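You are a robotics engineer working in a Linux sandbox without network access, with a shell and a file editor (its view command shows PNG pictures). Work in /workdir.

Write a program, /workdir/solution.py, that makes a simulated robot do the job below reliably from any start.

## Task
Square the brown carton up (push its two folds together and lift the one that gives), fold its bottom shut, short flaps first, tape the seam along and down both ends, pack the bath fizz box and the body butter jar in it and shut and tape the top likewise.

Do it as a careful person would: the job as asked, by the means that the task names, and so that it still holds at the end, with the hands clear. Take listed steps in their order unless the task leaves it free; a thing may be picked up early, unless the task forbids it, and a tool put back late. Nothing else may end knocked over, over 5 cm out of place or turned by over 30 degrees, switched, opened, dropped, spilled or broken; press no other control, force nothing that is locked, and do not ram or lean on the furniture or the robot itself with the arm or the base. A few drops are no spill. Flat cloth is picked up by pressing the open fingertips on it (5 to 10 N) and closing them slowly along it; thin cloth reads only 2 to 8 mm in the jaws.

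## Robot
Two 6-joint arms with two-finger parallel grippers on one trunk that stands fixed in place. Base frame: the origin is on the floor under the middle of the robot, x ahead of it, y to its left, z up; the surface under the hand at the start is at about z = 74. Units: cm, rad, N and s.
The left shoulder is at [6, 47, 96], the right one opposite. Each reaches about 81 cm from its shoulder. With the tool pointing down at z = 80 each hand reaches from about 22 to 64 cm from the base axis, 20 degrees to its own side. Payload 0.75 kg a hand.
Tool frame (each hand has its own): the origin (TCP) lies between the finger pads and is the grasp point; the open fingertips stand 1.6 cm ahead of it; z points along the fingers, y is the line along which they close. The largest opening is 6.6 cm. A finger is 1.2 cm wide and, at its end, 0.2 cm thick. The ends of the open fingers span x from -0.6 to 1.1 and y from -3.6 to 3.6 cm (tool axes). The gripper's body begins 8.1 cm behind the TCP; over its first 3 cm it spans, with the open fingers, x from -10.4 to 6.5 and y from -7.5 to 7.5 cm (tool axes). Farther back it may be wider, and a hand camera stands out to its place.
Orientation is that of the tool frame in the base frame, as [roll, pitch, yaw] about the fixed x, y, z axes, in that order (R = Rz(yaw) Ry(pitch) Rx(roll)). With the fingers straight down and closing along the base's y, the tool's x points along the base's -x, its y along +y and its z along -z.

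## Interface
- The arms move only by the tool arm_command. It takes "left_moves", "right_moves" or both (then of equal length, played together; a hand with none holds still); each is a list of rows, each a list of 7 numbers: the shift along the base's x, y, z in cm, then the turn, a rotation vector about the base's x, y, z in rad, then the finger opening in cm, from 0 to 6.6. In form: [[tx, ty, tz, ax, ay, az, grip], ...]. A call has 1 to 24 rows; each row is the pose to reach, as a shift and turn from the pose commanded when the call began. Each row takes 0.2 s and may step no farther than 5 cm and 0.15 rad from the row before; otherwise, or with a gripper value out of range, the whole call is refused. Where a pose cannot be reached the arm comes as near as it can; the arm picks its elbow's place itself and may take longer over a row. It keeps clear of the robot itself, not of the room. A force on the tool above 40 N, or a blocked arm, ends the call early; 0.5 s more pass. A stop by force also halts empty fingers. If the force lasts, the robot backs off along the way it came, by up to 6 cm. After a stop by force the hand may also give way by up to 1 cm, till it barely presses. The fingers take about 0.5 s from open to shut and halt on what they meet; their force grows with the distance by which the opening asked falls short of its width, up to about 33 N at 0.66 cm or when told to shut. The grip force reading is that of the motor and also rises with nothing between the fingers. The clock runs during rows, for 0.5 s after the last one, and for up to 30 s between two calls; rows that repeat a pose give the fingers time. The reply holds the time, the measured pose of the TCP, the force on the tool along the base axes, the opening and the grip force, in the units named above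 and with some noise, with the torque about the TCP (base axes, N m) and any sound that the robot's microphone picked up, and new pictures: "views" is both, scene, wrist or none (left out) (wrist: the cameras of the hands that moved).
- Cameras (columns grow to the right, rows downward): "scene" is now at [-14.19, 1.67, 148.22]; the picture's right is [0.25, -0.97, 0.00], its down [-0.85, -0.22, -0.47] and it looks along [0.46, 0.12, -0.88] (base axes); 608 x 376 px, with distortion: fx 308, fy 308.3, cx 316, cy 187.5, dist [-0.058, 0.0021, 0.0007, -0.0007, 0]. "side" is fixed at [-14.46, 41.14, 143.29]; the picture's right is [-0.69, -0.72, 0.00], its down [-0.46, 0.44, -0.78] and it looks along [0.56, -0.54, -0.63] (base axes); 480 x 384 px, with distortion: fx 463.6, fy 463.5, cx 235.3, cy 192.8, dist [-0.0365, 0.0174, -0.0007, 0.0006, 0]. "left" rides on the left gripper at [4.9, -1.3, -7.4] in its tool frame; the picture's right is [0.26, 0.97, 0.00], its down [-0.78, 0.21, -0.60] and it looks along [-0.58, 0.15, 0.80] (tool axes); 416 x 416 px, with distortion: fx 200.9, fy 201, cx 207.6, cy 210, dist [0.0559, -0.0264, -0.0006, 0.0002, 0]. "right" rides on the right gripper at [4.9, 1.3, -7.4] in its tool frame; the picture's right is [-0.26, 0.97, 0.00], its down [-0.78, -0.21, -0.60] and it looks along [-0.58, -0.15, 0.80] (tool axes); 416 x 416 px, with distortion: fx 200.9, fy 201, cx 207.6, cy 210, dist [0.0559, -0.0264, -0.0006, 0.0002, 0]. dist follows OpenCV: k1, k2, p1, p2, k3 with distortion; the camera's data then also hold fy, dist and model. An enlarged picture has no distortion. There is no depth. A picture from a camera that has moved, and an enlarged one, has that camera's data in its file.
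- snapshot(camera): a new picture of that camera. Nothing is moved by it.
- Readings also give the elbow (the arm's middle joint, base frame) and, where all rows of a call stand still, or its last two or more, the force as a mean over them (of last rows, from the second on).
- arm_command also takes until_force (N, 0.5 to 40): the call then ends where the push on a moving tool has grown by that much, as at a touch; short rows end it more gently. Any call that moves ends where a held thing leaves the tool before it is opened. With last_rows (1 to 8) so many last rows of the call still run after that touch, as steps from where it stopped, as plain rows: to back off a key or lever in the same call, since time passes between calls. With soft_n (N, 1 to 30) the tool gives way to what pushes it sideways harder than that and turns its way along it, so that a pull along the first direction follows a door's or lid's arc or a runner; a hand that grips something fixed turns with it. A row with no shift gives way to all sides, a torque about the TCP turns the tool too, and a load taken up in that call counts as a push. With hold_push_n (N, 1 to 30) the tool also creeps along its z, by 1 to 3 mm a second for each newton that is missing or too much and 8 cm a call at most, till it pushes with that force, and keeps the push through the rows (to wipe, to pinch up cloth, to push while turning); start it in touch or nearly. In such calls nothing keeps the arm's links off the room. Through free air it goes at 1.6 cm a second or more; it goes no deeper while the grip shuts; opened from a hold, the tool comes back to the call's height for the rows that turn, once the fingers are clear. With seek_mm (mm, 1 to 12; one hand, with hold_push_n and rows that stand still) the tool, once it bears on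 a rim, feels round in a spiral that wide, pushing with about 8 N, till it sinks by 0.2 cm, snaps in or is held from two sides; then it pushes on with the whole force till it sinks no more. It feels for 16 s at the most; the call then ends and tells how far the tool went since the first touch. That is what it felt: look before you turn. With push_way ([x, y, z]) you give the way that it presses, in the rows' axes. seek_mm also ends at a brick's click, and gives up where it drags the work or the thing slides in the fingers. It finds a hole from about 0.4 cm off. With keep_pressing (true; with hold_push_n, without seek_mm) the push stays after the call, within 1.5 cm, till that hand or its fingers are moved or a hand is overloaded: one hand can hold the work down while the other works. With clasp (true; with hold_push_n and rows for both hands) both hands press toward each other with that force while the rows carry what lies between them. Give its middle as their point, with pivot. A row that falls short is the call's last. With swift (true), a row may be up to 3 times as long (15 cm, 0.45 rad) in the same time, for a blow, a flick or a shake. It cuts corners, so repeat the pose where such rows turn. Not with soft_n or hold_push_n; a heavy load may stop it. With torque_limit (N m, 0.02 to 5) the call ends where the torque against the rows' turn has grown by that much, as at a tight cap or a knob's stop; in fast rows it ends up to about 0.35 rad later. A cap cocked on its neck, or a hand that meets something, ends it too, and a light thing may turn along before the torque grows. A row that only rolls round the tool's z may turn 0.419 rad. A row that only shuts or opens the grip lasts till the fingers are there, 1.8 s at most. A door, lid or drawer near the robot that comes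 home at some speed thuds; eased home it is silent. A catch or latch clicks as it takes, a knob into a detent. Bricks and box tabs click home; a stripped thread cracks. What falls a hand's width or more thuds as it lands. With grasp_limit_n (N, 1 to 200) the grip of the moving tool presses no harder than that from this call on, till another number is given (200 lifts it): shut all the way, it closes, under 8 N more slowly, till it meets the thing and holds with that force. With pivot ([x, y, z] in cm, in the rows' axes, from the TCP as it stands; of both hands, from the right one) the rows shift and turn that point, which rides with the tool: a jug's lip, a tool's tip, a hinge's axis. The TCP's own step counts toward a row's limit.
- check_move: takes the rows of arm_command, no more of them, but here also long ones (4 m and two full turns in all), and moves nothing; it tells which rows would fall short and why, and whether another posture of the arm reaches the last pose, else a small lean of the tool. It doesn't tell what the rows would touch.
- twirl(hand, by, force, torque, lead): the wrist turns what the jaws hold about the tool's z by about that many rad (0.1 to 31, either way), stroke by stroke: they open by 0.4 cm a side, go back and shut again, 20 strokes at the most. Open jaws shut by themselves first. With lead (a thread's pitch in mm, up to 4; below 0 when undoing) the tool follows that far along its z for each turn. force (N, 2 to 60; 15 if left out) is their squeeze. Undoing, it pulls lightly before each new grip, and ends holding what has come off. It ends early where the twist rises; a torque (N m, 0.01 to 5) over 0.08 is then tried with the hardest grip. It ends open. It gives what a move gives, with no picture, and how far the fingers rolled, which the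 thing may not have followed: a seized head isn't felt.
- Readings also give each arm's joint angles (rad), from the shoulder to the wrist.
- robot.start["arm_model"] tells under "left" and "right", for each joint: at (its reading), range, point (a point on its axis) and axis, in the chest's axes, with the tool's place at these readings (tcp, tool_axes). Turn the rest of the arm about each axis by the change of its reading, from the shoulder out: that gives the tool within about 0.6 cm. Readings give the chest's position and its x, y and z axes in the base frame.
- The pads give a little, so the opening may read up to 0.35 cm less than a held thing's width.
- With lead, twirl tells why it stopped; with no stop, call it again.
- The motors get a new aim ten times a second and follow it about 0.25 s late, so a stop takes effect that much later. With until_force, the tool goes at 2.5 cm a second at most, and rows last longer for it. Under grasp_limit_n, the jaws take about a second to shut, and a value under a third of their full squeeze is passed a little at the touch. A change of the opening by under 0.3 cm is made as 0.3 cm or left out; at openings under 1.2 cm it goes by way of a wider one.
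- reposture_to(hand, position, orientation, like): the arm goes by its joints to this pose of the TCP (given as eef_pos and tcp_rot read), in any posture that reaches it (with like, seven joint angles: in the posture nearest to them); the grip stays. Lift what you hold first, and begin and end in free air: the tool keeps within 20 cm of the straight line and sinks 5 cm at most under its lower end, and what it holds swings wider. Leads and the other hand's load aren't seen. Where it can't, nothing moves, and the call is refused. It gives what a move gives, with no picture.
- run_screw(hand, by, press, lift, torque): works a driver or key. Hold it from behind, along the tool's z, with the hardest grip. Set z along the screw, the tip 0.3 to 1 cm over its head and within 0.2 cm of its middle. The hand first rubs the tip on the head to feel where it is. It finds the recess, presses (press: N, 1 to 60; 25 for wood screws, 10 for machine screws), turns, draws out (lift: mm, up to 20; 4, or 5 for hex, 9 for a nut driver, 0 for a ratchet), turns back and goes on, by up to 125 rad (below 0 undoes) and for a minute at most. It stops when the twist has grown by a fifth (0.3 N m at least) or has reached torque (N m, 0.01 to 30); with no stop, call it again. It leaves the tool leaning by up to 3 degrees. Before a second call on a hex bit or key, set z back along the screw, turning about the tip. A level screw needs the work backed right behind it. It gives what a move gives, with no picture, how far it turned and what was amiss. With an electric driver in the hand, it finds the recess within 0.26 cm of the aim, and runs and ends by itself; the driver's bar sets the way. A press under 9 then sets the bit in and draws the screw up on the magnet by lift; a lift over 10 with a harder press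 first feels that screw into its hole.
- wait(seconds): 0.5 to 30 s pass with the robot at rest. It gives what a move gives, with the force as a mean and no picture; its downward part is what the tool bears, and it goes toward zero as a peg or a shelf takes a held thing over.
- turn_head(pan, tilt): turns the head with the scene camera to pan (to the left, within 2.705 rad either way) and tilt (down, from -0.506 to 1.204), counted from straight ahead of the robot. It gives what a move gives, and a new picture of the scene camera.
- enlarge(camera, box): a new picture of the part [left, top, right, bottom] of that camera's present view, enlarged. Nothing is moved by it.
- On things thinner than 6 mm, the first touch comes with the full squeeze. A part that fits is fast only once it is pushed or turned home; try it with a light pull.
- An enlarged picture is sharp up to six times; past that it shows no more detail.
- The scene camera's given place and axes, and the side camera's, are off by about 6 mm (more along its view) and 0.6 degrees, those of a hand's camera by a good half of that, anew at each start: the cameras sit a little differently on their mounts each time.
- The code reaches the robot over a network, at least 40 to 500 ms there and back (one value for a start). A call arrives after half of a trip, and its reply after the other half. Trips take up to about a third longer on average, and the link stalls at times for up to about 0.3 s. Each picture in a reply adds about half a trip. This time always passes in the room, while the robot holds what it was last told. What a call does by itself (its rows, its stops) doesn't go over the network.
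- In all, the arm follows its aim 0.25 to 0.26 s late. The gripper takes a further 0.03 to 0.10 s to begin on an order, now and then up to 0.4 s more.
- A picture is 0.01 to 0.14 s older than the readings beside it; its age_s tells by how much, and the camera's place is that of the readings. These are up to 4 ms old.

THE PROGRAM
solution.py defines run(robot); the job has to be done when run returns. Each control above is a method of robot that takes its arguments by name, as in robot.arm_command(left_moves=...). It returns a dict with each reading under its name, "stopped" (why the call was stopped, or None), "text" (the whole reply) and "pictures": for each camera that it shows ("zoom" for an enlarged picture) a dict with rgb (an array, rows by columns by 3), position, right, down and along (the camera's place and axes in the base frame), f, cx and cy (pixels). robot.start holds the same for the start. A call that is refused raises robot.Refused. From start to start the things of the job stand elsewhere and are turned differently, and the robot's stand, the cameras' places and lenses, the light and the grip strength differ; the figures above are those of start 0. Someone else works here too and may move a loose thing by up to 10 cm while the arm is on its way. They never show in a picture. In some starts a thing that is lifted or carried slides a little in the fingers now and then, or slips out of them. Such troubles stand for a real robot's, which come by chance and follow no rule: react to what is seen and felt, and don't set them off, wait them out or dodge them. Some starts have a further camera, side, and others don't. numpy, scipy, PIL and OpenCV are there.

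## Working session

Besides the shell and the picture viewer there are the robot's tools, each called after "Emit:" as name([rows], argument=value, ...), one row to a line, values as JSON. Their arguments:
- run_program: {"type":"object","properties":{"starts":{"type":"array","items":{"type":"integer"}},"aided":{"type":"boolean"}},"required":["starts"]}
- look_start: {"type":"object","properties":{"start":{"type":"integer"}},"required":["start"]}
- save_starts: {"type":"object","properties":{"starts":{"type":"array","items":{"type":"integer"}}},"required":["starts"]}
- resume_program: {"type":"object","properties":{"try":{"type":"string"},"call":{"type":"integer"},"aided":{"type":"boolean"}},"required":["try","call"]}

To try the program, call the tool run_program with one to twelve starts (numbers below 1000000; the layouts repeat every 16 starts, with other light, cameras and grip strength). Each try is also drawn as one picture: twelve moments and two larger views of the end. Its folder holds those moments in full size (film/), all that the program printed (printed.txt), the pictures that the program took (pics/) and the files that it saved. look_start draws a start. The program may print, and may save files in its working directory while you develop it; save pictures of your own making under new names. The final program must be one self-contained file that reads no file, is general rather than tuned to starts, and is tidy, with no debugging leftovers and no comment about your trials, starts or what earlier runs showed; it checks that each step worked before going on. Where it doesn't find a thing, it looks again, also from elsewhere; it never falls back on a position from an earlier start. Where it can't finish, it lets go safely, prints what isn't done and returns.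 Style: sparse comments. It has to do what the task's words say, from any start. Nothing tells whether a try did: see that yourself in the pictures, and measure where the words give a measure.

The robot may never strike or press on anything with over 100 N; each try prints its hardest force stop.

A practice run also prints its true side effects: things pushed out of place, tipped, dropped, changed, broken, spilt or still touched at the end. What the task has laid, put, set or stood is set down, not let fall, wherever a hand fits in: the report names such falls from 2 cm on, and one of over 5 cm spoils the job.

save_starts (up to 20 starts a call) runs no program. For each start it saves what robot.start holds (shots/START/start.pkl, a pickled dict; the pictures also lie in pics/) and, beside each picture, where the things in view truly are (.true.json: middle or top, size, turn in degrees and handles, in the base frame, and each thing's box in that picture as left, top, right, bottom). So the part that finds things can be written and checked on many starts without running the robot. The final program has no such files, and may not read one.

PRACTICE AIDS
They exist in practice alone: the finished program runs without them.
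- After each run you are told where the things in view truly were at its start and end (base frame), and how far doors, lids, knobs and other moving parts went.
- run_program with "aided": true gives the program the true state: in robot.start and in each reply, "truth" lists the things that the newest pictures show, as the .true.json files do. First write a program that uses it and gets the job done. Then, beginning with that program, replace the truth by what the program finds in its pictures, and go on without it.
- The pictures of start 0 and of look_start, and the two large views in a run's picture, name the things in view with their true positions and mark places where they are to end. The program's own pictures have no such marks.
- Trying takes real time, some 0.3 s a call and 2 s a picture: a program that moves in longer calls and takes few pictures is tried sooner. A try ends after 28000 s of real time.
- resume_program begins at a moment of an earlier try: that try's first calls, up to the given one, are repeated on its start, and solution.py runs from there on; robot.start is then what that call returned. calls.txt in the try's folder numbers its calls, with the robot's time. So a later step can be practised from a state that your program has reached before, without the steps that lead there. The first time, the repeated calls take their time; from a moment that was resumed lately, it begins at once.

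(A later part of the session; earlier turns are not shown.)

```bash
cd /workdir && ls && wc -l dev/*.py && cat dev/job.py
```

```text
__pycache__
dev
last.sh
lg.sh
lk.py
mont.py
mv.py
pics
res.py
ro.py
runs
shots
solution.py
st.sh
start0
tl.sh
tp.py
tw.py
    25 dev/an.py
    19 dev/col.py
    19 dev/cont.py
   337 dev/core.py
   236 dev/core_old.py
   115 dev/dbg.py
    21 dev/e1.py
    88 dev/e10.py
    87 dev/e11.py
    42 dev/e12.py
    45 dev/e13.py
    64 dev/e14.py
    60 dev/e15.py
    61 dev/e16.py
    62 dev/e17.py
    83 dev/e18.py
    26 dev/e19.py
    31 dev/e2.py
    33 dev/e20.py
    17 dev/e3.py
    32 dev/e4.py
    53 dev/e5.py
    23 dev/e6.py
    19 dev/e7.py
    48 dev/e8.py
    85 dev/e9.py
    25 dev/fric.py
    15 dev/hg.py
   172 dev/hooks.py
   819 dev/job.py
   725 dev/job_067.py
   764 dev/job_068.py
   764 dev/job_069.py
   575 dev/job_old.py
    24 dev/kin.py
    26 dev/lay.py
    99 dev/lib0.py
    45 dev/mock.py
    14 dev/off.py
    24 dev/poses.py
    13 dev/qmap.py
    18 dev/reach.py
    26 dev/reach2.py
     6 dev/rect.py
    21 dev/stiff.py
    27 dev/stub.py
     6 dev/t1.py
    20 dev/t2.py
    31 dev/t3.py
    28 dev/t4.py
    14 dev/t5.py
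    47 dev/t6.py
    15 dev/t7.py
    59 dev/things.py
    14 dev/tips.py
   379 dev/vision.py
    58 dev/vision0.py
   360 dev/vision_067.py
    19 dev/x.py
    30 dev/x1.py
  7013 total


PARK = {('left', 1): (vec(28, 20, 107), DOWN, 6.6),
        ('right', 1): (vec(28, -29, 107), turn(X, 15) @ DOWN, 6.6),
        ('right', -1): (vec(28, -29, 107), frame(turn(X, 20) @ -Z, x=X), 6.6)}
ASIDE = (vec(30, -50, 106), *PARK['right', -1][1:])
SWING, LYING_AT = vec(39, -44, 109), vec(34.5, -7, TABLE)
FAST = dict(speed=20, spin=0.65)
PLACE = {c.roll: c for c in (Carton(vec(32.5, -6, TABLE), -14, BOTTOM_UP), Carton(vec(37, -5, TABLE), -18, TOP_UP))}


def tip_at(p, R, grip=None):
    return p - TIP * R[:, 2], R, grip


def raised(pose, by):
    return pose[0] + by * Z, *pose[1:]


def inward(h, yaw, tilt):
    """A hand that leans away from the middle, with its small camera outside."""
    return turn(Z, yaw) @ frame(turn(X, -SIDE[h] * tilt) @ -Z, x=SIDE[h] * Y)


def leaning(way, tilt):
    return frame(way * np.sin(np.radians(tilt)) - Z * np.cos(np.radians(tilt)), x=-way)


def on_long_flap(c, h, angle, tilt, r=5.6, off=0.4, u=0.0):
    side = SIDE[h]
    inside, up = swept(angle, r, off)
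    return tip_at(c.at(u, side * (7.7 - inside), 0.4 + up), frame(turn(c.U, -side * tilt) @ -Z, x=-side * c.V), 0)


def about_long_flap(c, h, r, opening):
    angle = c.flaps[HANDS.index(h)]
    inside, up = swept(angle, r, 0)
    R = frame(turn(c.U, SIDE[h] * angle) @ -Z, x=-c.U)
    return tip_at(c.at(0, SIDE[h] * (7.7 - inside), 0.4 + up), R, opening)


def astride(c, angle, tilt, opening, r=5.7, ahead=0.0):
    """The right fingers about the right flap; the outer one is `ahead` of its face."""
    inside, up = swept(angle, r, 0.18 - ahead)
    R = frame(turn(c.U, tilt) @ -Z, x=-c.U)
    return tip_at(c.at(7.3, inside - 7.7, 0.4 + up) + R[:, 1] * opening / 2, R, opening)


def on_end(c, h, u, v, up, opening=6.6, lean=26):
    """Fingers spread along the carton, with the one nearer to the robot at u, v, up."""
    side = SIDE[h]
    M = turn(c.U, -13 if h == 'left' else 24) @ turn(c.V, -side * lean)
    return tip_at(c.at(u, v, up) + M @ c.U * opening / 2, frame(M @ -Z, x=M @ c.V * -side), opening)


def on_far_flap(c, angle):
    """In the end the second finger stands behind the far wall, where it keeps the carton from sliding."""
    inside, up = swept(angle, np.interp(angle, (30, 100), (5.9, 4.6)), 0.3)
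    inside += np.interp(angle, (0, 15, 45, 75), (0, 0.8, 0.8, 0))
    return on_end(c, 'right', 10.68 - inside, -0.5, up, np.interp(angle, (15, 60), (1, 5.6)),
                  np.interp(angle, (0, 60), (12, 25)))


def on_near_flap(c, angle):
    inside, up = swept(angle, 5.9, 0.3)
    return on_end(c, 'left', inside - 10.68, np.interp(angle, (40, 90), (-0.3, 2.3)), up)


def on_last_flap(c, angle, r=None):
    """The open left hand ends with a fingertip on each long flap."""
    inside, up = swept(angle, r or np.interp(angle, (-50, 30, 90), (6.2, 5.6, 4.3)), 0.3)
    M = turn(c.U, -np.interp(angle, (-60, 0, 75), (32, 20, 0))) @ turn(c.V, -np.interp(angle, (0, 80), (0, 30)))
    return tip_at(c.at(-6.5, 7.7 - inside, 0.4 + up) - 3.3 * M @ c.V, frame(M @ -Z, x=M @ -c.U), 6.6)


def seen(what, found):
    if found is None:
        raise Trouble(f'the {what} is not to be seen')
    return found


def check_unmoved(before, now):
    if np.linalg.norm(now.mid - before.mid) > 1.5 or abs(wrap(now.yaw - before.yaw)) > 6:
        raise Trouble('the carton has been moved')


def stands(c, goal, distance, yaw, skew):
    return (c.roll == goal.roll and np.linalg.norm(c.mid - goal.mid) < distance
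            and abs(c.yaw - goal.yaw) < yaw and abs(c.skew) < skew)


class Job:
    """Each step starts from a new look, so that it can be tried again."""

    def __init__(self, robot):
        self.rig = Rig(robot)
        self.eyes = Eyes(self.rig)
        self.flat = self.carton = self.span = None
        self.gun = self.gun_place = self.held = self.picked_at = None
        self.goods = {}
        self.pinned = False

    def both(self, *steps, **options):
        rig = self.rig
        rig.move({h: [step[h] for step in steps] for h in steps[0]}, **options)
        stopped = rig.read['stopped']
        for h in HANDS:
            if rig.arm[h].load and rig.read[h + '_gripper_force'] < 4:
                self.pause(1.5)
            if rig.arm[h].load and rig.opening(h) < 1:
                rig.arm[h].load = None
                raise Dropped(f'the {h} hand has lost what it held')
        if stopped:
            raise Stopped(stopped)

    def path(self, h, *poses, **options):
        self.both(*[{h: pose} for pose in poses], **options)

    def fly(self, poses):
        """Through free air; an arm that ends far off has lost its commanded pose."""
        for _ in range(2):
            self.both(poses, free=True, **FAST)
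            lost = [h for h in poses if np.linalg.norm(self.rig.lag(h)) > 1.2]
            if not lost:
                return
            for h in lost:
                self.rig.repose(h)

    def pause(self, seconds):
        self.rig.take(self.rig.robot.wait(seconds=seconds))

    def park(self, *hands):
        self.fly({h: PARK[h, np.sign(self.rig.arm[h].q[4])] for h in hands or HANDS})

    def retreat(self, *hands):
        """Draws empty hands back along their fingers and parks them; a hand that holds something only rises."""
        rig = self.rig
        for h in hands:
            loaded = rig.arm[h].load
            back = rig.pos(h) - (0 if loaded else 4) * rig.rot(h)[:, 2]
            grip = 0 if loaded else max(rig.opening(h) + 1, 3)
            with suppress(Trouble):
                rig.move({h: [(rig.pos(h), None, grip), (back, None, None)]}, speed=5, grasp_limit_n=12 if loaded and h == 'left' else 200)
                rig.go(h, vec(*back[:2], max(back[2], 112 if loaded and h == 'right' else 103)), speed=10)
        for h in hands:
            if not rig.arm[h].load:
                rig.repose(h)
                rig.swing({h: PARK[h, 1]}, 1, **FAST)
        self.pinned &= 'left' not in hands

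    def persist(self, step, hands):
        for tries_left in (3, 2, 1, 0):
            try:
                return step()
            except Trouble:
                if not tries_left:
                    raise
                self.retreat(*hands)

    def pinch(self, across):
        """How far the two hands are held apart against their aims."""
        return (self.rig.lag('left') - self.rig.lag('right')) @ across

    def squeeze(self, hands, across, first, last, force):
        """Brings the hands together step by step; the gap at which they press, or None."""
        for gap in np.arange(first, last, -0.2):
            self.both(hands(gap), speed=2)
            pinch = self.pinch(across)
            if pinch > force / 10 or pinch > 0.3 and (self.rig.force('left') - self.rig.force('right')) @ across > 2 * force:
                return gap

    def touch_down(self, hands):
        """The heights, as they are read, at which the fingertips meet the table."""
        rig, height, floor = self.rig, dict.fromkeys(HANDS, 1.5), {}
        while len(floor) < 2:
            before = {h: rig.tip(h)[2] for h in HANDS if h not in floor}
            for h in before:
                height[h] -= 0.2
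            self.both(hands(height), speed=2)
            for h, z in before.items():
                pressing = rig.lag(h)[2] > 0.2 or rig.force(h)[2] > 12
                if pressing and z - rig.tip(h)[2] < 0.07 or rig.force(h)[2] > 18 or height[h] < -1.5:
                    floor[h] = rig.tip(h)[2] - TABLE
        return floor

    def look(self, flaps=None, loose=OPEN):
        guess = replace(self.carton, flaps=flaps or self.carton.flaps)
        self.carton = seen('carton', self.eyes.carton(guess, loose))
        return self.carton

    def look_flat(self):
        self.flat = seen('flat carton', self.eyes.flat(self.flat))
        return self.flat

    def look_for(self, name):
        good = self.eyes.good(name, self.goods.get(name))
        if good is None:
            self.fly({'left': (vec(26, 40, 110), DOWN, 6.6)})
            good = self.eyes.good(name)
            self.park('left')
        self.goods[name] = seen(name, good)
        return good

    def survey(self):
        for h in HANDS:
            self.rig.repose(h)
        self.rig.swing({'right': ASIDE}, -1, **FAST)
        self.park('left')
        self.eyes.calibrate()
        box, jar = self.look_for('box'), self.look_for('jar')
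        p, R = self.gun = self.gun_place = seen('tape gun', self.eyes.gun())
        goods = min(jar.top[1] - 2.9, box.top[1] - np.abs(heading(box.yaw))[:2] @ (2.4, 6.3))
        self.span = (p + R @ vec(12.9, 2.6, 0))[1] + 5.4, goods

    def drag(self, flat, goal, angle):
        """Slides and turns the flat carton under two fingertips."""
        across = heading(90 - angle / 2)
        reach = 1 / np.max(np.abs(turn(Z, -flat.yaw) @ across)[:2] / (13, 8.5))

        def hands(k, z):
            mid, arm = flat.mid + (goal - flat.mid) * k, turn(Z, angle * k) @ across * reach
            return {h: tip_at(mid + s * arm + z * Z, inward(h, 0, 22), 0) for h, s in SIDE.items()}

        self.fly(hands(0, 12))
        self.both(hands(0, 2.5))
        check_unmoved(flat, self.look_flat())
        self.flat = Flat(goal, flat.yaw + angle)
        press = dict(hold_push_n=4, push_way=[0, 0, -1])
        self.both(*[hands(0, 2.5)] * 10, **press)
        self.both(*[hands(k, 2.5) for k in np.linspace(0, 1, 7)[1:]], speed=7, **press)
        self.both(hands(1, 6), speed=6)
        for h in HANDS:
            self.rig.repose(h)
        self.both(hands(1, 14), speed=20)
        self.park()

    def arrange(self):
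        """Brings the flat carton between the hands, with a fold toward each."""
        right, left = self.span
        low, high = right + 22.5, left - 30
        goal = vec(34, min(max(low, -10), high) if low < high else (low + high) / 2, TABLE)
        middle = vec(38.5, (left + right) / 2, TABLE)
        for _ in range(6):
            flat = self.look_flat()
            angle = wrap(-90 - flat.yaw)
            if abs(angle) < 7 and np.all(np.abs(flat.mid - goal)[:2] < (3, 1.5)):
                return flat
            if abs(angle) > 35 and np.linalg.norm(flat.mid - middle) > 3:
                self.drag(flat, middle, 0)
            else:
                self.drag(flat, goal if abs(angle) < 110 else middle, np.clip(angle, -100, 100))
        raise Trouble('the flat carton does not slide into place')

    def lift_fold(self, flat, rise):
        """Pushes the folds together, level with their creases, and lifts the right one. True if it gave."""
        rig, yaw = self.rig, flat.yaw + 90
        V = heading(yaw + 90)

        def folds(y, height, up=0.0):
            return {h: tip_at(flat.mid + SIDE[h] * y * V + (height[h] + up * (h == 'right')) * Z, inward(h, yaw, 22), 0)
                    for h in HANDS}

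        def apart():
            return np.linalg.norm(rig.tip('left') - rig.tip('right'))

        high, low = dict.fromkeys(HANDS, 12), dict.fromkeys(HANDS, 1.75)
        self.fly(folds(20.2, high))
        self.both(folds(20.2, {h: 4 for h in HANDS}))
        check_unmoved(flat, self.look_flat())
        self.both(folds(20.2, low))
        rig.settle(*HANDS)
        floor = self.touch_down(lambda height: folds(20.2, height))
        self.both(folds(19.9, {h: z + 0.4 for h, z in floor.items()}, 0.3), folds(19.2, floor, rise), speed=2)
        pushed = y = self.squeeze(lambda y: folds(y, floor, rise), V, 18.6, 16.3, 20)
        if pushed:
            flat_span, pinch = apart(), self.pinch(V)
            for up, share in ((1.5, 1), (3, 1), (4.3, 0.9), (5.4, 0.8), (6.4, 0.7), (7.2, 0.6)):
                y -= np.clip((pinch * share - self.pinch(V)) / 2, 0, 0.5) + up / 50
                self.both(folds(y, floor, rise + up), speed=2.5)
            if 0.55 < flat_span - apart() < 2.8:
                return True
            self.both(folds(pushed + 0.4, floor, rise + 0.5), speed=3)
        self.both(folds(20, low), folds(20, high), speed=8)
        self.park()
        return False

    def bend_square(self, flat):
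        """Carries the two folds on till the carton is past square, and lays it on a short wall."""
        rig, yaw = self.rig, flat.yaw + 90
        U, V = heading(yaw), heading(yaw + 90)

        def folds(corner, rise, k=1.0, under=1.0, inside=0.1):
            slopes = rise, corner - rise
            tilts = np.interp(rise, (10, 65), (22, 40)), np.interp(rise, (25, 65, 76), (22, 38, 50))
            foot = (flat.mid - 3 * V) * (1 - k) + (LYING_AT + 7.5 * V) * k
            poses = {}
            for (h, side), wall, slope, tilt in zip(SIDE.items(), (21, 15), slopes, tilts):
                fold = foot + turn(U, side * slope) @ V * side * wall + side * V * (corner / 400 - inside)
                R = inward(h, yaw, tilt)
                below = turn(U, -side * min(tilt, 90 - slope)) @ -Z * under
                poses[h] = tip_at(fold + below + 0.6 * R[:, 0], R, 0)
            return poses

        off = {h: rig.pos(h) - pose[0] for h, pose in folds(29, 0, 0, 0, 0).items()}

        def carry(*state):
            self.both({h: (p + off[h], R, 0) for h, (p, R, _) in folds(*state).items()}, speed=5)
            for h in HANDS:
                if rig.force(h)[2] > 15:
                    off[h] += 0.7 * rig.lag(h)[2] * Z

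        for corner in (37, 46, 56, 68, 80, 92, 104, 114, 122, 127, 130, 133, 136, 139, 142):
            carry(corner, np.interp(corner, (29, 60, 135), (0, 20, 67)), np.interp(corner, (45, 114), (0, 1)),
                  np.interp(corner, (29, 56, 92, 122), (0, 0.5, 0.8, 1.6)), np.interp(corner, (35, 60), (0.4, 0.1)))
            if corner > 120 and self.pinch(V) > 0.6:
                break
        self.pause(20)
        for corner, rise in ((124, 69), (114, 72), (106, 76), (100, 80), (95, 84)):
< truncated lines 399-579 >
...5, 5.2), (65, 24, 5.1), (78, 35, 5), (90, 35, 5))], speed=5)
        c = self.look((c.flaps[0], 75, 90, 90), (4, 20, 0, 0))
        self.path('right', astride(c, 90, 35, 2.5, 5, 0.8), speed=3)
        if self.look(loose=(4, 15, 0, 0)).flaps[1] < 60:
            raise Trouble('the right flap is not down')

    def fold_three_flaps(self):
        self.shove(PLACE[self.carton.roll])
        self.fold_short_flaps()
        self.fold_right_flap()
        c = self.carton
        self.path('left', on_end(c, 'left', -0.8, 3.2, -2, 4), on_end(c, 'left', -1.5, 3.5, 1, 4),
                  on_end(c, 'left', -3, 5, 9), speed=8)

    def fold_left_flap(self):
        self.fly({'left': raised(on_last_flap(self.carton, -62, r=10), 6)})
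        c = self.look(loose=(10, 4, 0, 0))
        self.path('left', on_last_flap(c, -75, r=9.5))
        self.path('left', *[on_last_flap(c, a) for a in range(-75, 91, 15)], speed=6)
        self.path('left', raised(on_last_flap(c, 90), -1), speed=3)
        if self.look((88, 88, 90, 90), (15, 4, 0, 0)).flaps[0] < 45:
            raise Trouble('the left flap is not down')
        self.pinned = True
        self.path('right', astride(c, 90, 35, 2.5, 5, -3), astride(c, 90, 35, 2.5, 0, -12), speed=10)
        self.park('right')

    def bear_down(self):
        missing = 1.3 - self.rig.lag('left')[2]
        if missing > 0.3:
            self.path('left', raised((self.rig.arm['left'].p, None, None), -missing), speed=3)

    def pin(self):
        """Sees to it that the left hand keeps both long flaps down."""
        if not self.pinned or min(self.look(loose=(6, 6, 0, 0)).flaps[:2]) < 65:
            self.retreat('left')
            c = self.look(loose=(15, 15, 0, 0))
            self.fly({'left': raised(on_last_flap(c, 90), 9)})
            self.rig.settle('left')
            self.path('left', raised(on_last_flap(c, 90), -1), speed=4)
            self.pinned = True
        self.bear_down()
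        return self.look(SHUT)

    def make_room(self, least):
        """Pins the shut carton, and slides it away if it is nearer to the robot than this."""
        for _ in range(4):
            c = self.pin()
            if c.mid[0] > least:
                return c
            self.path('left', (self.rig.arm['left'].p + min(least + 1 - c.mid[0], 3) * X, None, None), speed=2)
        raise Trouble('the carton is too near to the robot')

    def gauge(self, edge_on=False):
        """Measures how the gun sits in the right hand; seen edge on, it only shows how far it is to one side."""
        origin, G = seen('gun in the hand', self.eyes.held_gun(self.rig.pos('right'), self.rig.rot('right')))
        if edge_on:
            old, side = self.held[0] + self.held[1] @ ROLLER, self.held[1][:, 2]
            origin, G = self.held[0] + side * (side @ (origin + G @ ROLLER - old)), self.held[1]
        self.held = origin, G

    def on_handle(self, gun, pitch, up=0.0, grip=0.0):
        """The right hand on the gun's handle, which is raised while the head rests on the table."""
        origin, G = gun
        head, q = vec(24, 0, -2.9), self.rig.arm['right'].ik(origin + G @ GRIP, G @ frame(-Z, x=X), 1, 0.3)
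        roll = 0 if q is None else np.sign(q[5]) * np.interp(abs(q[5]), (2.6, 3), (0, 10))
        p = origin + G @ (head + turn(Y, pitch) @ (GRIP - head))
        return p + up * Z, G @ frame(turn(X, roll * np.interp(pitch, (0, 15), (1, 0.4))) @ -Z, x=X), grip

    def swing_gun(self, roll):
        """Turns the hanging gun round, clear of everything, till the last joint is near this angle."""
        arm = self.rig.arm['right']
        q = arm.ik(SWING, DOWN)
        self.path('right', *[(*arm.fk(np.r_[q[:5], k]), 0) for k in np.linspace(arm.q[5], roll, 4)[1:]],
                  free=True, **FAST)

    def look_for_gun(self):
        """A gun that someone has moved has its place there from then on."""
        gun = seen('tape gun', self.eyes.gun(self.gun))
        if self.gun and np.linalg.norm(gun[0] - self.gun[0]) > 3:
            self.gun_place = gun
        self.gun = gun
        return gun

    def take_gun(self):
        """A light grip lets the gun tip till its handle bears on the hand; then it sits firmly."""
        rig, arm = self.rig, self.rig.arm['right']
        self.fly({'right': ASIDE})
        gun = self.look_for_gun()
        p, R, _ = above = self.on_handle(gun, 0, 16, 5.5)
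        q = arm.ik(p, R, 1, 0.3)
        if q is None:
            raise Trouble('the tape gun is out of reach')
        self.fly({'right': (*arm.fk((arm.q + q) / 2), 5.5)})
        self.fly({'right': above})
        self.path('right', self.on_handle(gun, 0, 6, 5.5))
        rig.settle('right')
        if not self.eyes.gun_stays(gun):
            raise Trouble('the tape gun has been moved')
        self.gun = None
        self.path('right', self.on_handle(gun, 0, 0, 5.5), speed=6)
        self.path('right', self.on_handle(gun, 0), grasp_limit_n=14)
        self.pause(1)
        if rig.opening('right') < 1.5:
            raise Trouble('the handle is not in the hand')
        self.held = -TIPPED @ HELD_AT, TIPPED
        self.path('right', *[self.on_handle(gun, pitch) for pitch in range(10, 51, 10)], speed=6)
        arm.load = 3.5, self.held[0] + TIPPED @ vec(10, 1.5, 0)
        self.path('right', self.on_handle(gun, 50, 3), speed=4)
        self.path('right', self.on_handle(gun, 50, 4), grasp_limit_n=200, speed=2)
        p, R, _ = self.on_handle(gun, 50, 10)
        self.path('right', (p, R, 0), (SWING, R, 0))

    def lay_gun_down(self):
        rig, (origin, G) = self.rig, self.gun_place
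        gun = origin + G @ X * (GRIP + self.held[1].T @ self.held[0])[0] * -0.8, G
        above = self.on_handle(gun, 50, 12)
        self.swing_gun(rig.arm['right'].ik(*above[:2], 1, 0.3)[5])
        self.fly({'right': above})
        self.path('right', self.on_handle(gun, 50, 5), speed=8)
        rig.settle('right')
        self.path('right', self.on_handle(gun, 50), speed=4)
        rig.arm['right'].load = None
        self.path('right', *[self.on_handle(gun, pitch) for pitch in range(40, -1, -10)], speed=6)
        self.path('right', self.on_handle(gun, 0, -0.5), *[self.on_handle(gun, 0, -0.5, 5.5)] * 2)
        self.path('right', self.on_handle(gun, 0, 16, 5.5))
        self.fly({'right': ASIDE})

    def put_gun_back(self):
        if not self.rig.arm['right'].load:
            self.take_gun()
        self.lay_gun_down()
        origin, G = self.gun = seen('tape gun', self.eyes.gun(self.gun_place))
        off = origin - self.gun_place[0] + (G - self.gun_place[1]) @ vec(9, 0, 0)
        if np.linalg.norm(off) > 4 or G[:, 0] @ self.gun_place[1][:, 0] < 0.93:
            raise Trouble('the tape gun is not back in its place')

    def tape(self):
        """Runs the gun up the far end, along the seam and down the near end."""
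        rig = self.rig
        if not rig.arm['right'].load:
            self.take_gun()
        self.swing_gun(-1.5)
        c = self.make_room(35.6 if self.carton.roll == TOP_UP else 29.5)

        def roller(u, up, lean, v=0.0):
            R = turn(Z, c.yaw) @ turn(Y, 90 - lean) @ turn(X, 90) @ self.held[1].T
            return c.at(u, v, up) - R @ (self.held[0] + self.held[1] @ ROLLER), R, 0

        def run(*points, speed=3):
            self.path('right', *[roller(*point) for point in points], speed=speed)

        def place(*point):
            rig.settle('right')
            self.gauge(edge_on=point[0] > 0)
            run(point)
            rig.settle('right')

        def on_wall(side, u, heights, lean):
            """The torque at the wrist tells how hard the roller presses."""
            for up in heights:
                pressed.append(u)
                if rig.lag('right')[2] < 1.2:
                    run((side * u, up, lean, 0.6 * side))
                missing = 0.95 + side * vec(*rig.read['right_ft_torque']) @ c.V
                if missing > 0 and (side < 0 or up > heights[0]):
                    u -= min(2.5 * missing, 0.8)
                    run((side * u, up, lean, 0.6 * side))
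                yield listen()

        def on_top(up, *points):
            for u, lean in points:
                run((u, up, lean), speed=4)
                up += np.clip(rig.lag('right')[2] - 1.8, -0.8, 0.8)
                if rig.lag('right') @ c.U > 2 or vec(*rig.read['right_ft_torque']) @ c.V < -1.3:
                    raise Trouble('the roller has caught')
            return up

        def steady(u, up):
            return tip_at(c.at(u, 5.3, up), turn(c.U, -40) @ frame(turn(c.V, 5) @ -Z, x=-c.U), 0)

        def listen():
            heard, rig.heard = rig.heard, ''
            return heard

        clear, pressed = 95 - c.at(0, 0, 0)[2], []
        self.fly({'right': roller(12, clear, 3, -24)})
        self.gauge()
        run((14.5, 3, 3, -12), (14.5, -4.8, 3), speed=10)
        place(14, -5, 3, 0.3)
        listen()
        sounds = [*on_wall(1, 8.7, (-5, -2.8, 0.2), 0)]
        u = pressed[-1] + 0.2
        run((u + 2.2, 0.9, 2), (u + 2.7, 3.8, 6), (u, 3.4, 3))
        up = on_top(0, (u, 2), (6, 1), (2, 0))
        sounds.append(listen())
        self.pinned = False
        rig.shift('left', 3 * Z, speed=6)
        self.path('left', tip_at(c.at(-6, 3, 4), frame(turn(c.V, -10) @ -Z, x=-c.U), 0), steady(-5, 4), steady(1, 3))
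        self.path('left', steady(1, -1.2), speed=4)
        self.bear_down()
        up = on_top(up, (-4, 2), (-10, 6))
        run((-11.3, up + 0.3, 10), (-12.8, 1, 15), (-14, 1.5, 30))
        sounds.append(listen())
        run((-14, 0.5, 60), speed=5)
        place(-13.3, 0, 60, -0.4)
        sounds += on_wall(-1, 9.3, (0, -1.5, -2.9), 60)
        run((-13.5, -2.5, 57), (-15, 4, 45), speed=6)
        self.path('left', steady(1, 3), raised(steady(1, 3), 6))
        self.park('left')
        run((-10, max(4, clear - 5), 25, -4), (4, clear, 0, -20), speed=14)
        self.gauge()
        c = self.look(loose=(6, 6, 0, 0))
        unbroken = 'rip' in sounds[0] + sounds[1] and 'snap' not in ''.join(sounds[2:6])
        if not unbroken or min(c.flaps[:2]) < 70 or not self.eyes.taped(c):
            raise Trouble('the strip of tape is not whole')
        self.carton = replace(c, flaps=SHUT)

    def pick(self, name, good, tilt, off, force):
        """Takes a thing by its top with the left hand, which leans back by `tilt`."""
        rig, arm = self.rig, self.rig.arm['left']
        away = unit((good.top - arm.shoulder) * (1, 1, 0))
        way = turn(Z, 60) @ away if name == 'jar' else heading(good.yaw) * np.sign(heading(good.yaw) @ away)
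        behind = 2.5 * way * (name == 'jar')
        p = good.top - 0.6 * Z + off * way
        self.fly({'left': (vec(*p[:2], 97), leaning(way, tilt), 6.6)})
        self.path('left', (p + 4 * Z - behind, None, None))
        rig.settle('left')
        error = seen(name, self.eyes.close_up(name, good)).top - good.top
        p += error - way * (error @ way) * (name == 'box') - error[2] / 2 * Z
        self.path('left', (p + 3.5 * Z - behind, None, None), speed=4)
        rig.settle('left')
        self.path('left', (p - behind, None, None), (p, None, None), speed=4)
        self.path('left', (None, None, 0), grasp_limit_n=force)
        self.pause(0.5)
        if rig.opening('left') < 4:
            raise Trouble(f'the {name} is not in the hand')
        arm.load, self.picked_at = (1.5, np.zeros(3)), (p, arm.R, 0)
        self.path('left', (vec(*p[:2], 97), None, None), speed=10)

    def release(self):
        self.rig.arm['left'].load = None
        self.path('left', (None, None, min(6.6, self.rig.opening('left') + 1)), grasp_limit_n=200)

    def pack(self, name, tilt, off, force, u, v, slide):
        rig, c = self.rig, self.carton

        def inside(du, dv, up):
            return c.at(u + off + du, v + dv, up - 8.3 + self.goods[name].height), leaning(c.U, tilt), None

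        def in_place(good):
            """The box has to leave room for the jar."""
            return good and (name == 'jar' or (good.top - c.mid) @ (c.U + 0.7 * c.V) < -3.2)

        if not rig.arm['left'].load:
            room = min(self.goods['box'].top[1], self.goods['jar'].top[1] - 2.5) - 16.5
            self.shove(replace(PLACE[TOP_UP], mid=PLACE[TOP_UP].mid + np.clip(room, -3.7, 0) * (X + Y)))
            c = self.carton
            good = self.eyes.packed(name, c)
            if in_place(good):
                return
            self.pick(name, good or self.look_for(name), tilt, off, force)
        self.path('left', inside(0, 4 - v, 18))
        rig.settle('left')
        c = self.look()
        self.path('left', inside(0, 0, 6), speed=8)
        self.path('left', inside(slide, 0, 5.7), inside(slide, 0, 0), speed=4)
        self.release()
        self.path('left', inside(slide / 2, 0, 6), speed=6)
        self.path('left', inside(-1, 4 - v, 16))
        self.park('left')
        c = self.look()
        if not in_place(self.eyes.packed(name, c)):
            raise Trouble(f'the {name} is not in its place in the carton')

    def pack_box(self):
        self.pack('box', 12, 0.8, 20, -2.4, -2.2, -0.8)

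    def pack_jar(self):
        self.pack('jar', 30, 0, 13, 6.2, 2.2, 1.1)

    def let_go(self):
        """Sets down what the hands still hold, and clears them away."""
        self.retreat(*HANDS)
        if self.rig.arm['right'].load:
            self.lay_gun_down()
        if self.rig.arm['left'].load:
            self.path('left', raised(self.picked_at, 18))
            self.path('left', self.picked_at, speed=5)
            self.release()
            self.retreat('left')

    def steps(self):
        """What is to be done: the goal, a step toward it, and the hands that back off if it goes wrong."""
        def shut(end):
            return [(f'fold the {end} shut', self.fold_three_flaps, HANDS),
                    (f'fold the {end} shut', self.fold_left_flap, ['left']),
                    (f'tape the {end}', self.tape, ['right']),
                    ('put the tape gun back', self.put_gun_back, ['right'])]

        return [('find the things', self.survey, HANDS),
                ('square the carton up', self.square_up, HANDS),
                ('stand it bottom up', self.stand_up, HANDS),
                *shut('bottom'),
                ('turn it over', self.turn_over, HANDS),
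                ('pack the bath fizz box', self.pack_box, HANDS),
                ('pack the body butter jar', self.pack_jar, HANDS),
                *shut('top')]


def run(robot):
    job = Job(robot)
    steps = job.steps()
    for i, (_, step, hands) in enumerate(steps):
        try:
            job.persist(step, hands)
        except (Trouble, robot.Refused) as trouble:
            print(f'Stopped: {trouble}. Not done:', ', '.join(dict.fromkeys(goal for goal, *_ in steps[i:])))
            with suppress(Trouble, robot.Refused):
                job.let_go()
            return
    print('The carton is packed and taped.')
```

```bash
cd /workdir && sed -n 318,510p dev/job.py
```

```text
        for corner, rise in ((124, 69), (114, 72), (106, 76), (100, 80), (95, 84)):
            carry(corner, rise, 1, np.interp(corner, (95, 114), (0.8, 1.6)))
        left, right = (rig.arm[h].p for h in HANDS)
        self.both({'left': (left + V, None, None), 'right': (right - 4 * V, None, None)}, speed=3)
        self.both({'left': (left + 9 * V + 8 * Z, None, None), 'right': (right - 9 * V + 22 * Z, None, None)}, speed=20)
        self.park()

    def square_up(self):
        for rise in (0.4, 0.25, 0.55, 0.4, 0.1, 0.3):
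            self.carton = self.carton and self.eyes.carton(self.carton)
            if self.carton:
                return
            flat = self.arrange()
            if self.lift_fold(flat, rise):
                self.carton = Carton(LYING_AT, flat.yaw + 90, LYING, 5)
                self.bend_square(flat)
        raise Trouble('the carton does not open')

    def roll_over(self, first, goal, grasp, thumb, lean, force):
        """Clasps the long walls and turns the carton to the goal; a shut hand serves as a pivot."""
        rig, start = self.rig, self.carton
        angle, soft = goal.roll - first, first == LYING
        outline = np.array([(u, 0, z) for u in (-11.9 if soft else -4.5, 11.9) for z in (-10.85, 10.85)])
        wide = 8 * np.tan(np.radians(min(abs(start.skew), 35))) * (start.roll == LYING)

        def hands(share, lift, gap, end=goal):
            k = np.interp(share, (0, 1), ((start.roll - first) / angle, 1))
            A = turn(Z, start.yaw + (end.yaw - start.yaw) * share)
            Q = A @ turn(Y, first + angle * k)
            mid = start.mid + (end.mid - start.mid) * share + (lift - (outline @ Q[2]).min()) * Z + Q @ grasp
            poses = {}
            for h in HANDS:
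                pivot = h == 'left' and not soft
                x = -Z if pivot else A @ turn(Y, thumb + angle * k) @ Z
                out, t = SIDE[h] * A @ Y, np.radians(np.interp(k, (0, 0.1, 0.85, 1), lean[h]))
                wall = out * (7.87 + gap + 0.6 * abs(np.sin(t))) - SIDE[h] * np.radians(end.skew) * 7.5 * A @ X
                poses[h] = tip_at(mid + wall, frame(x * np.sin(t) - out * np.cos(t), x=x), 0 if pivot else 6.6)
            return poses

        rig.swing(hands(0, 14, 7), -1, **FAST)
        check_unmoved(start, self.look())
        self.both(hands(0, 0, 3.5 + wide / 2))
        rig.settle(*HANDS)
        self.both(hands(0, 0, 1.2), speed=4)
        gap = self.squeeze(lambda gap: hands(0, 0, gap), start.V, 0.4, -3, force)
        if gap is None:
            raise Trouble('the carton is not between the hands')
        pinch = self.pinch(start.V)
        self.both(hands(0, 3, gap), speed=4)
        for ks in np.linspace(0, 1, angle // 10 + 1)[1:].reshape(-1, 3):
            gap -= np.clip((pinch - self.pinch(start.V)) / 2, 0, 0.2) * soft
            self.both(*[hands(k, np.interp(k, (0.8, 1), (3, 1.3)), gap) for k in ks], speed=8)
        self.carton = end = goal
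        for lift in np.arange(0.7, -2.5 if soft else 0, -0.4):
            self.both(hands(1, lift, gap), speed=3)
            if max(rig.lag(h)[2] for h in HANDS) > 0.05:
                break
        for _ in range(3 * soft):
            c = self.eyes.carton(self.carton)
            if c is None or stands(c, goal, 0.8, 3, 1.8) or not stands(c, goal, 5, 14, 22):
                break
            new = Carton(end.mid + np.clip(goal.mid - c.mid, -3, 3), end.yaw + np.clip(goal.yaw - c.yaw, -6, 6),
                         goal.roll, end.skew - c.skew)
            self.both(hands(1, lift + 0.6, gap, end), hands(1, lift + 0.6, gap, new), hands(1, lift, gap, new), speed=2.5)
            end = new
        self.both(hands(1, lift, 3, end), speed=3)
        self.both(hands(1, 16, 7, end), speed=20)
        rig.swing({h: PARK[h, 1] for h in HANDS}, 1, **FAST)

    def stand_up(self):
        def stance():
            c = self.carton
            self.carton = c and self.eyes.stance(replace(c, roll=LYING), replace(c, roll=BOTTOM_UP))
            return self.carton

        goal = PLACE[BOTTOM_UP]
        if not stance():
            self.square_up()
        self.roll_over(LYING, goal, vec(-2, 0, 3.5), 90, {'left': (0, 0, 0, 0), 'right': (0, 0, 0, 0)}, 15)
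        if not stands(seen('carton', stance()), goal, 3, 8, 5):
            raise Trouble('the carton does not stand square in its place')

    def turn_over(self):
        def stance():
            """Its outline is the same either way up; the tape tells which."""
            guesses = [replace(self.carton, roll=roll, flaps=SHUT) for roll in (BOTTOM_UP, ON_END)]
            c = seen('carton', self.eyes.stance(*guesses))
            self.carton = c if c.roll == ON_END or self.eyes.taped(c) else replace(c, roll=TOP_UP, flaps=OPEN)
            return self.carton

        goal = Carton(vec(35.5, -6, TABLE), -18, TOP_UP)
        if stance().roll == BOTTOM_UP and self.carton.mid[0] < 30.5:
            self.make_room(31.5)
            self.retreat('left')
        if self.carton.roll != TOP_UP:
            self.roll_over(BOTTOM_UP, goal, vec(1, 0, 0), 17, {'left': (30, 25, 25, 48), 'right': (-12, -9, 15, 20)}, 20)
            if stance().roll != TOP_UP:
                raise Trouble('the carton does not stand top up')

    def splay(self):
        """Bends the long flaps outward; where one is out already, that hand holds the wall."""
        c = self.look(loose=(10, 25, 20, 20))
        out = {h: flap < -35 for h, flap in zip(HANDS, c.flaps)}

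        def hands(angle, up=0.0):
            return {h: raised(on_long_flap(c, h, 0, 22, -1.8, -0.6) if out[h] else on_long_flap(c, h, angle, 22, off=-0.6), up)
                    for h in HANDS}

        if all(out.values()):
            return
        first = np.clip(max(c.flaps[:2]) + 20, 20, 65 if any(out.values()) else 35)
        self.fly(hands(first, 8))
        check_unmoved(c, self.look())
        self.both(hands(first))
        self.rig.settle(*HANDS)
        self.both(*map(hands, np.linspace(first, -105, 10)[1:]), speed=7)
        self.both(hands(-80), hands(-50, 1), hands(-50, 9), speed=12)
        self.park()
        if max(self.look((-50, -50, *c.flaps[2:]), (15, 15, 0, 0)).flaps[:2]) > -35:
            raise Trouble('a long flap does not stay out')

    def shove(self, goal):
        """Takes the open carton by its long flaps and slides it to the goal."""
        def hands(k, r, opening):
            moved = replace(c, mid=c.mid + (goal.mid - c.mid) * k, yaw=c.yaw + (goal.yaw - c.yaw) * k)
            return {h: about_long_flap(moved, h, r, opening) for h in HANDS}

        self.splay()
        c = self.carton
        if stands(c, goal, 1.3, 5, 90):
            return
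        self.fly({h: raised(pose, 4) for h, pose in hands(0, 11, 5).items()})
        check_unmoved(c, self.look())
        self.both(hands(0, 9.5, 5))
        self.rig.settle(*HANDS)
        self.both(hands(0, 3.5, 5), speed=8)
        self.both(hands(0, 3.5, 0), grasp_limit_n=8)
        self.pause(1)
        self.both(*[hands(k, 3.5, 0) for k in (0.25, 0.5, 0.75, 1)], speed=4, spin=0.25)
        self.carton = replace(goal, flaps=c.flaps)
        self.both(*[hands(1, 3.5, 5)] * 3, hands(1, 11, 5), grasp_limit_n=200)
        self.park()
        if not stands(self.look(loose=(6, 6, 4, 4)), goal, 2.5, 8, 90):
            raise Trouble('the carton does not slide into place')

    def fold_short_flaps(self):
        """Ends with a left finger on each of them."""
        rig, c = self.rig, self.carton
        self.fly({'left': on_end(c, 'left', -13, 3, 13), 'right': on_end(c, 'right', 12.7, -4, 11, 1, 12)})
        check_unmoved(c, self.look())
        self.both({'left': on_end(c, 'left', -13, -0.5, 0.3), 'right': on_end(c, 'right', 12.7, -0.5, 5.9, 1, 12)})
        rig.settle(*HANDS)
        self.path('left', on_end(c, 'left', -11, -0.5, 0), speed=4)
        self.path('right', *[on_far_flap(c, a) for a in (0, 15, 30, 45, 60, 75, 90, 100)], speed=5)
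        self.path('left', on_end(c, 'left', -11.8, -0.5, 1), on_end(c, 'left', -11.8, -0.3, 5.9), speed=8)
        self.path('left', *[on_near_flap(c, a) for a in range(0, 91, 15)], speed=5)
        c = self.look((*c.flaps[:2], 85, 90))
        self.path('left', on_end(c, 'left', -3.6, 2.3, -0.9), on_end(c, 'left', -2.4, 2.3, -2), speed=4)
        c = self.look()
        self.path('left', on_end(c, 'left', -1.3, 2.3, -3.1), speed=4)
        self.path('right', on_end(c, 'right', 7, -1, 3, 5.6), on_end(c, 'right', 9, -8, 10, 5.6), speed=8)
        self.fly({'right': raised(astride(c, -50, 40, 4.5, 12, -2), 3)})
        if min(self.look((*c.flaps[:2], 90, 103), (4, 6, 20, 20)).flaps[2:]) < 45:
            raise Trouble('a short flap is not down')

    def fold_right_flap(self):
        """The right hand takes it by its far end, and stays on it."""
        rig, c = self.rig, self.carton
        start = c.flaps[1]
        self.fly({'right': raised(astride(c, start, -start, 4.5, 12, -2), 2)})
        self.path('right', astride(c, start, -start, 4.5, 10, -2))
        rig.settle('right')
        self.path('right', astride(c, start, -start, 4.5, ahead=-2), speed=6)
        self.path('right', astride(c, start, -start, 0, ahead=0.18), grasp_limit_n=4)
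        self.pause(1)
        self.path('right', *[astride(c, a, np.interp(a, (-90, -10, 42), (90, 10, -8)), 0, ahead=0.18)
                             for a in np.linspace(start, 42, 9)], speed=6)
        c = self.look((c.flaps[0], 33, 90, 100))
        self.path('right', astride(c, 48, -2, 0, 5.5, 0.18), speed=3)
        self.path('right', astride(c, 52, 6, 4.5, 5.3), grasp_limit_n=200, speed=3)
        self.path('right', *[astride(c, a, tilt, 4.5, r) for a, tilt, r in
                             ((58, 15, 5.2), (65, 24, 5.1), (78, 35, 5), (90, 35, 5))], speed=5)
        c = self.look((c.flaps[0], 75, 90, 90), (4, 20, 0, 0))
        self.path('right', astride(c, 90, 35, 2.5, 5, 0.8), speed=3)
        if self.look(loose=(4, 15, 0, 0)).flaps[1] < 60:
            raise Trouble('the right flap is not down')

    def fold_three_flaps(self):
        self.shove(PLACE[self.carton.roll])
        self.fold_short_flaps()
        self.fold_right_flap()
        c = self.carton
        self.path('left', on_end(c, 'left', -0.8, 3.2, -2, 4), on_end(c, 'left', -1.5, 3.5, 1, 4),
```

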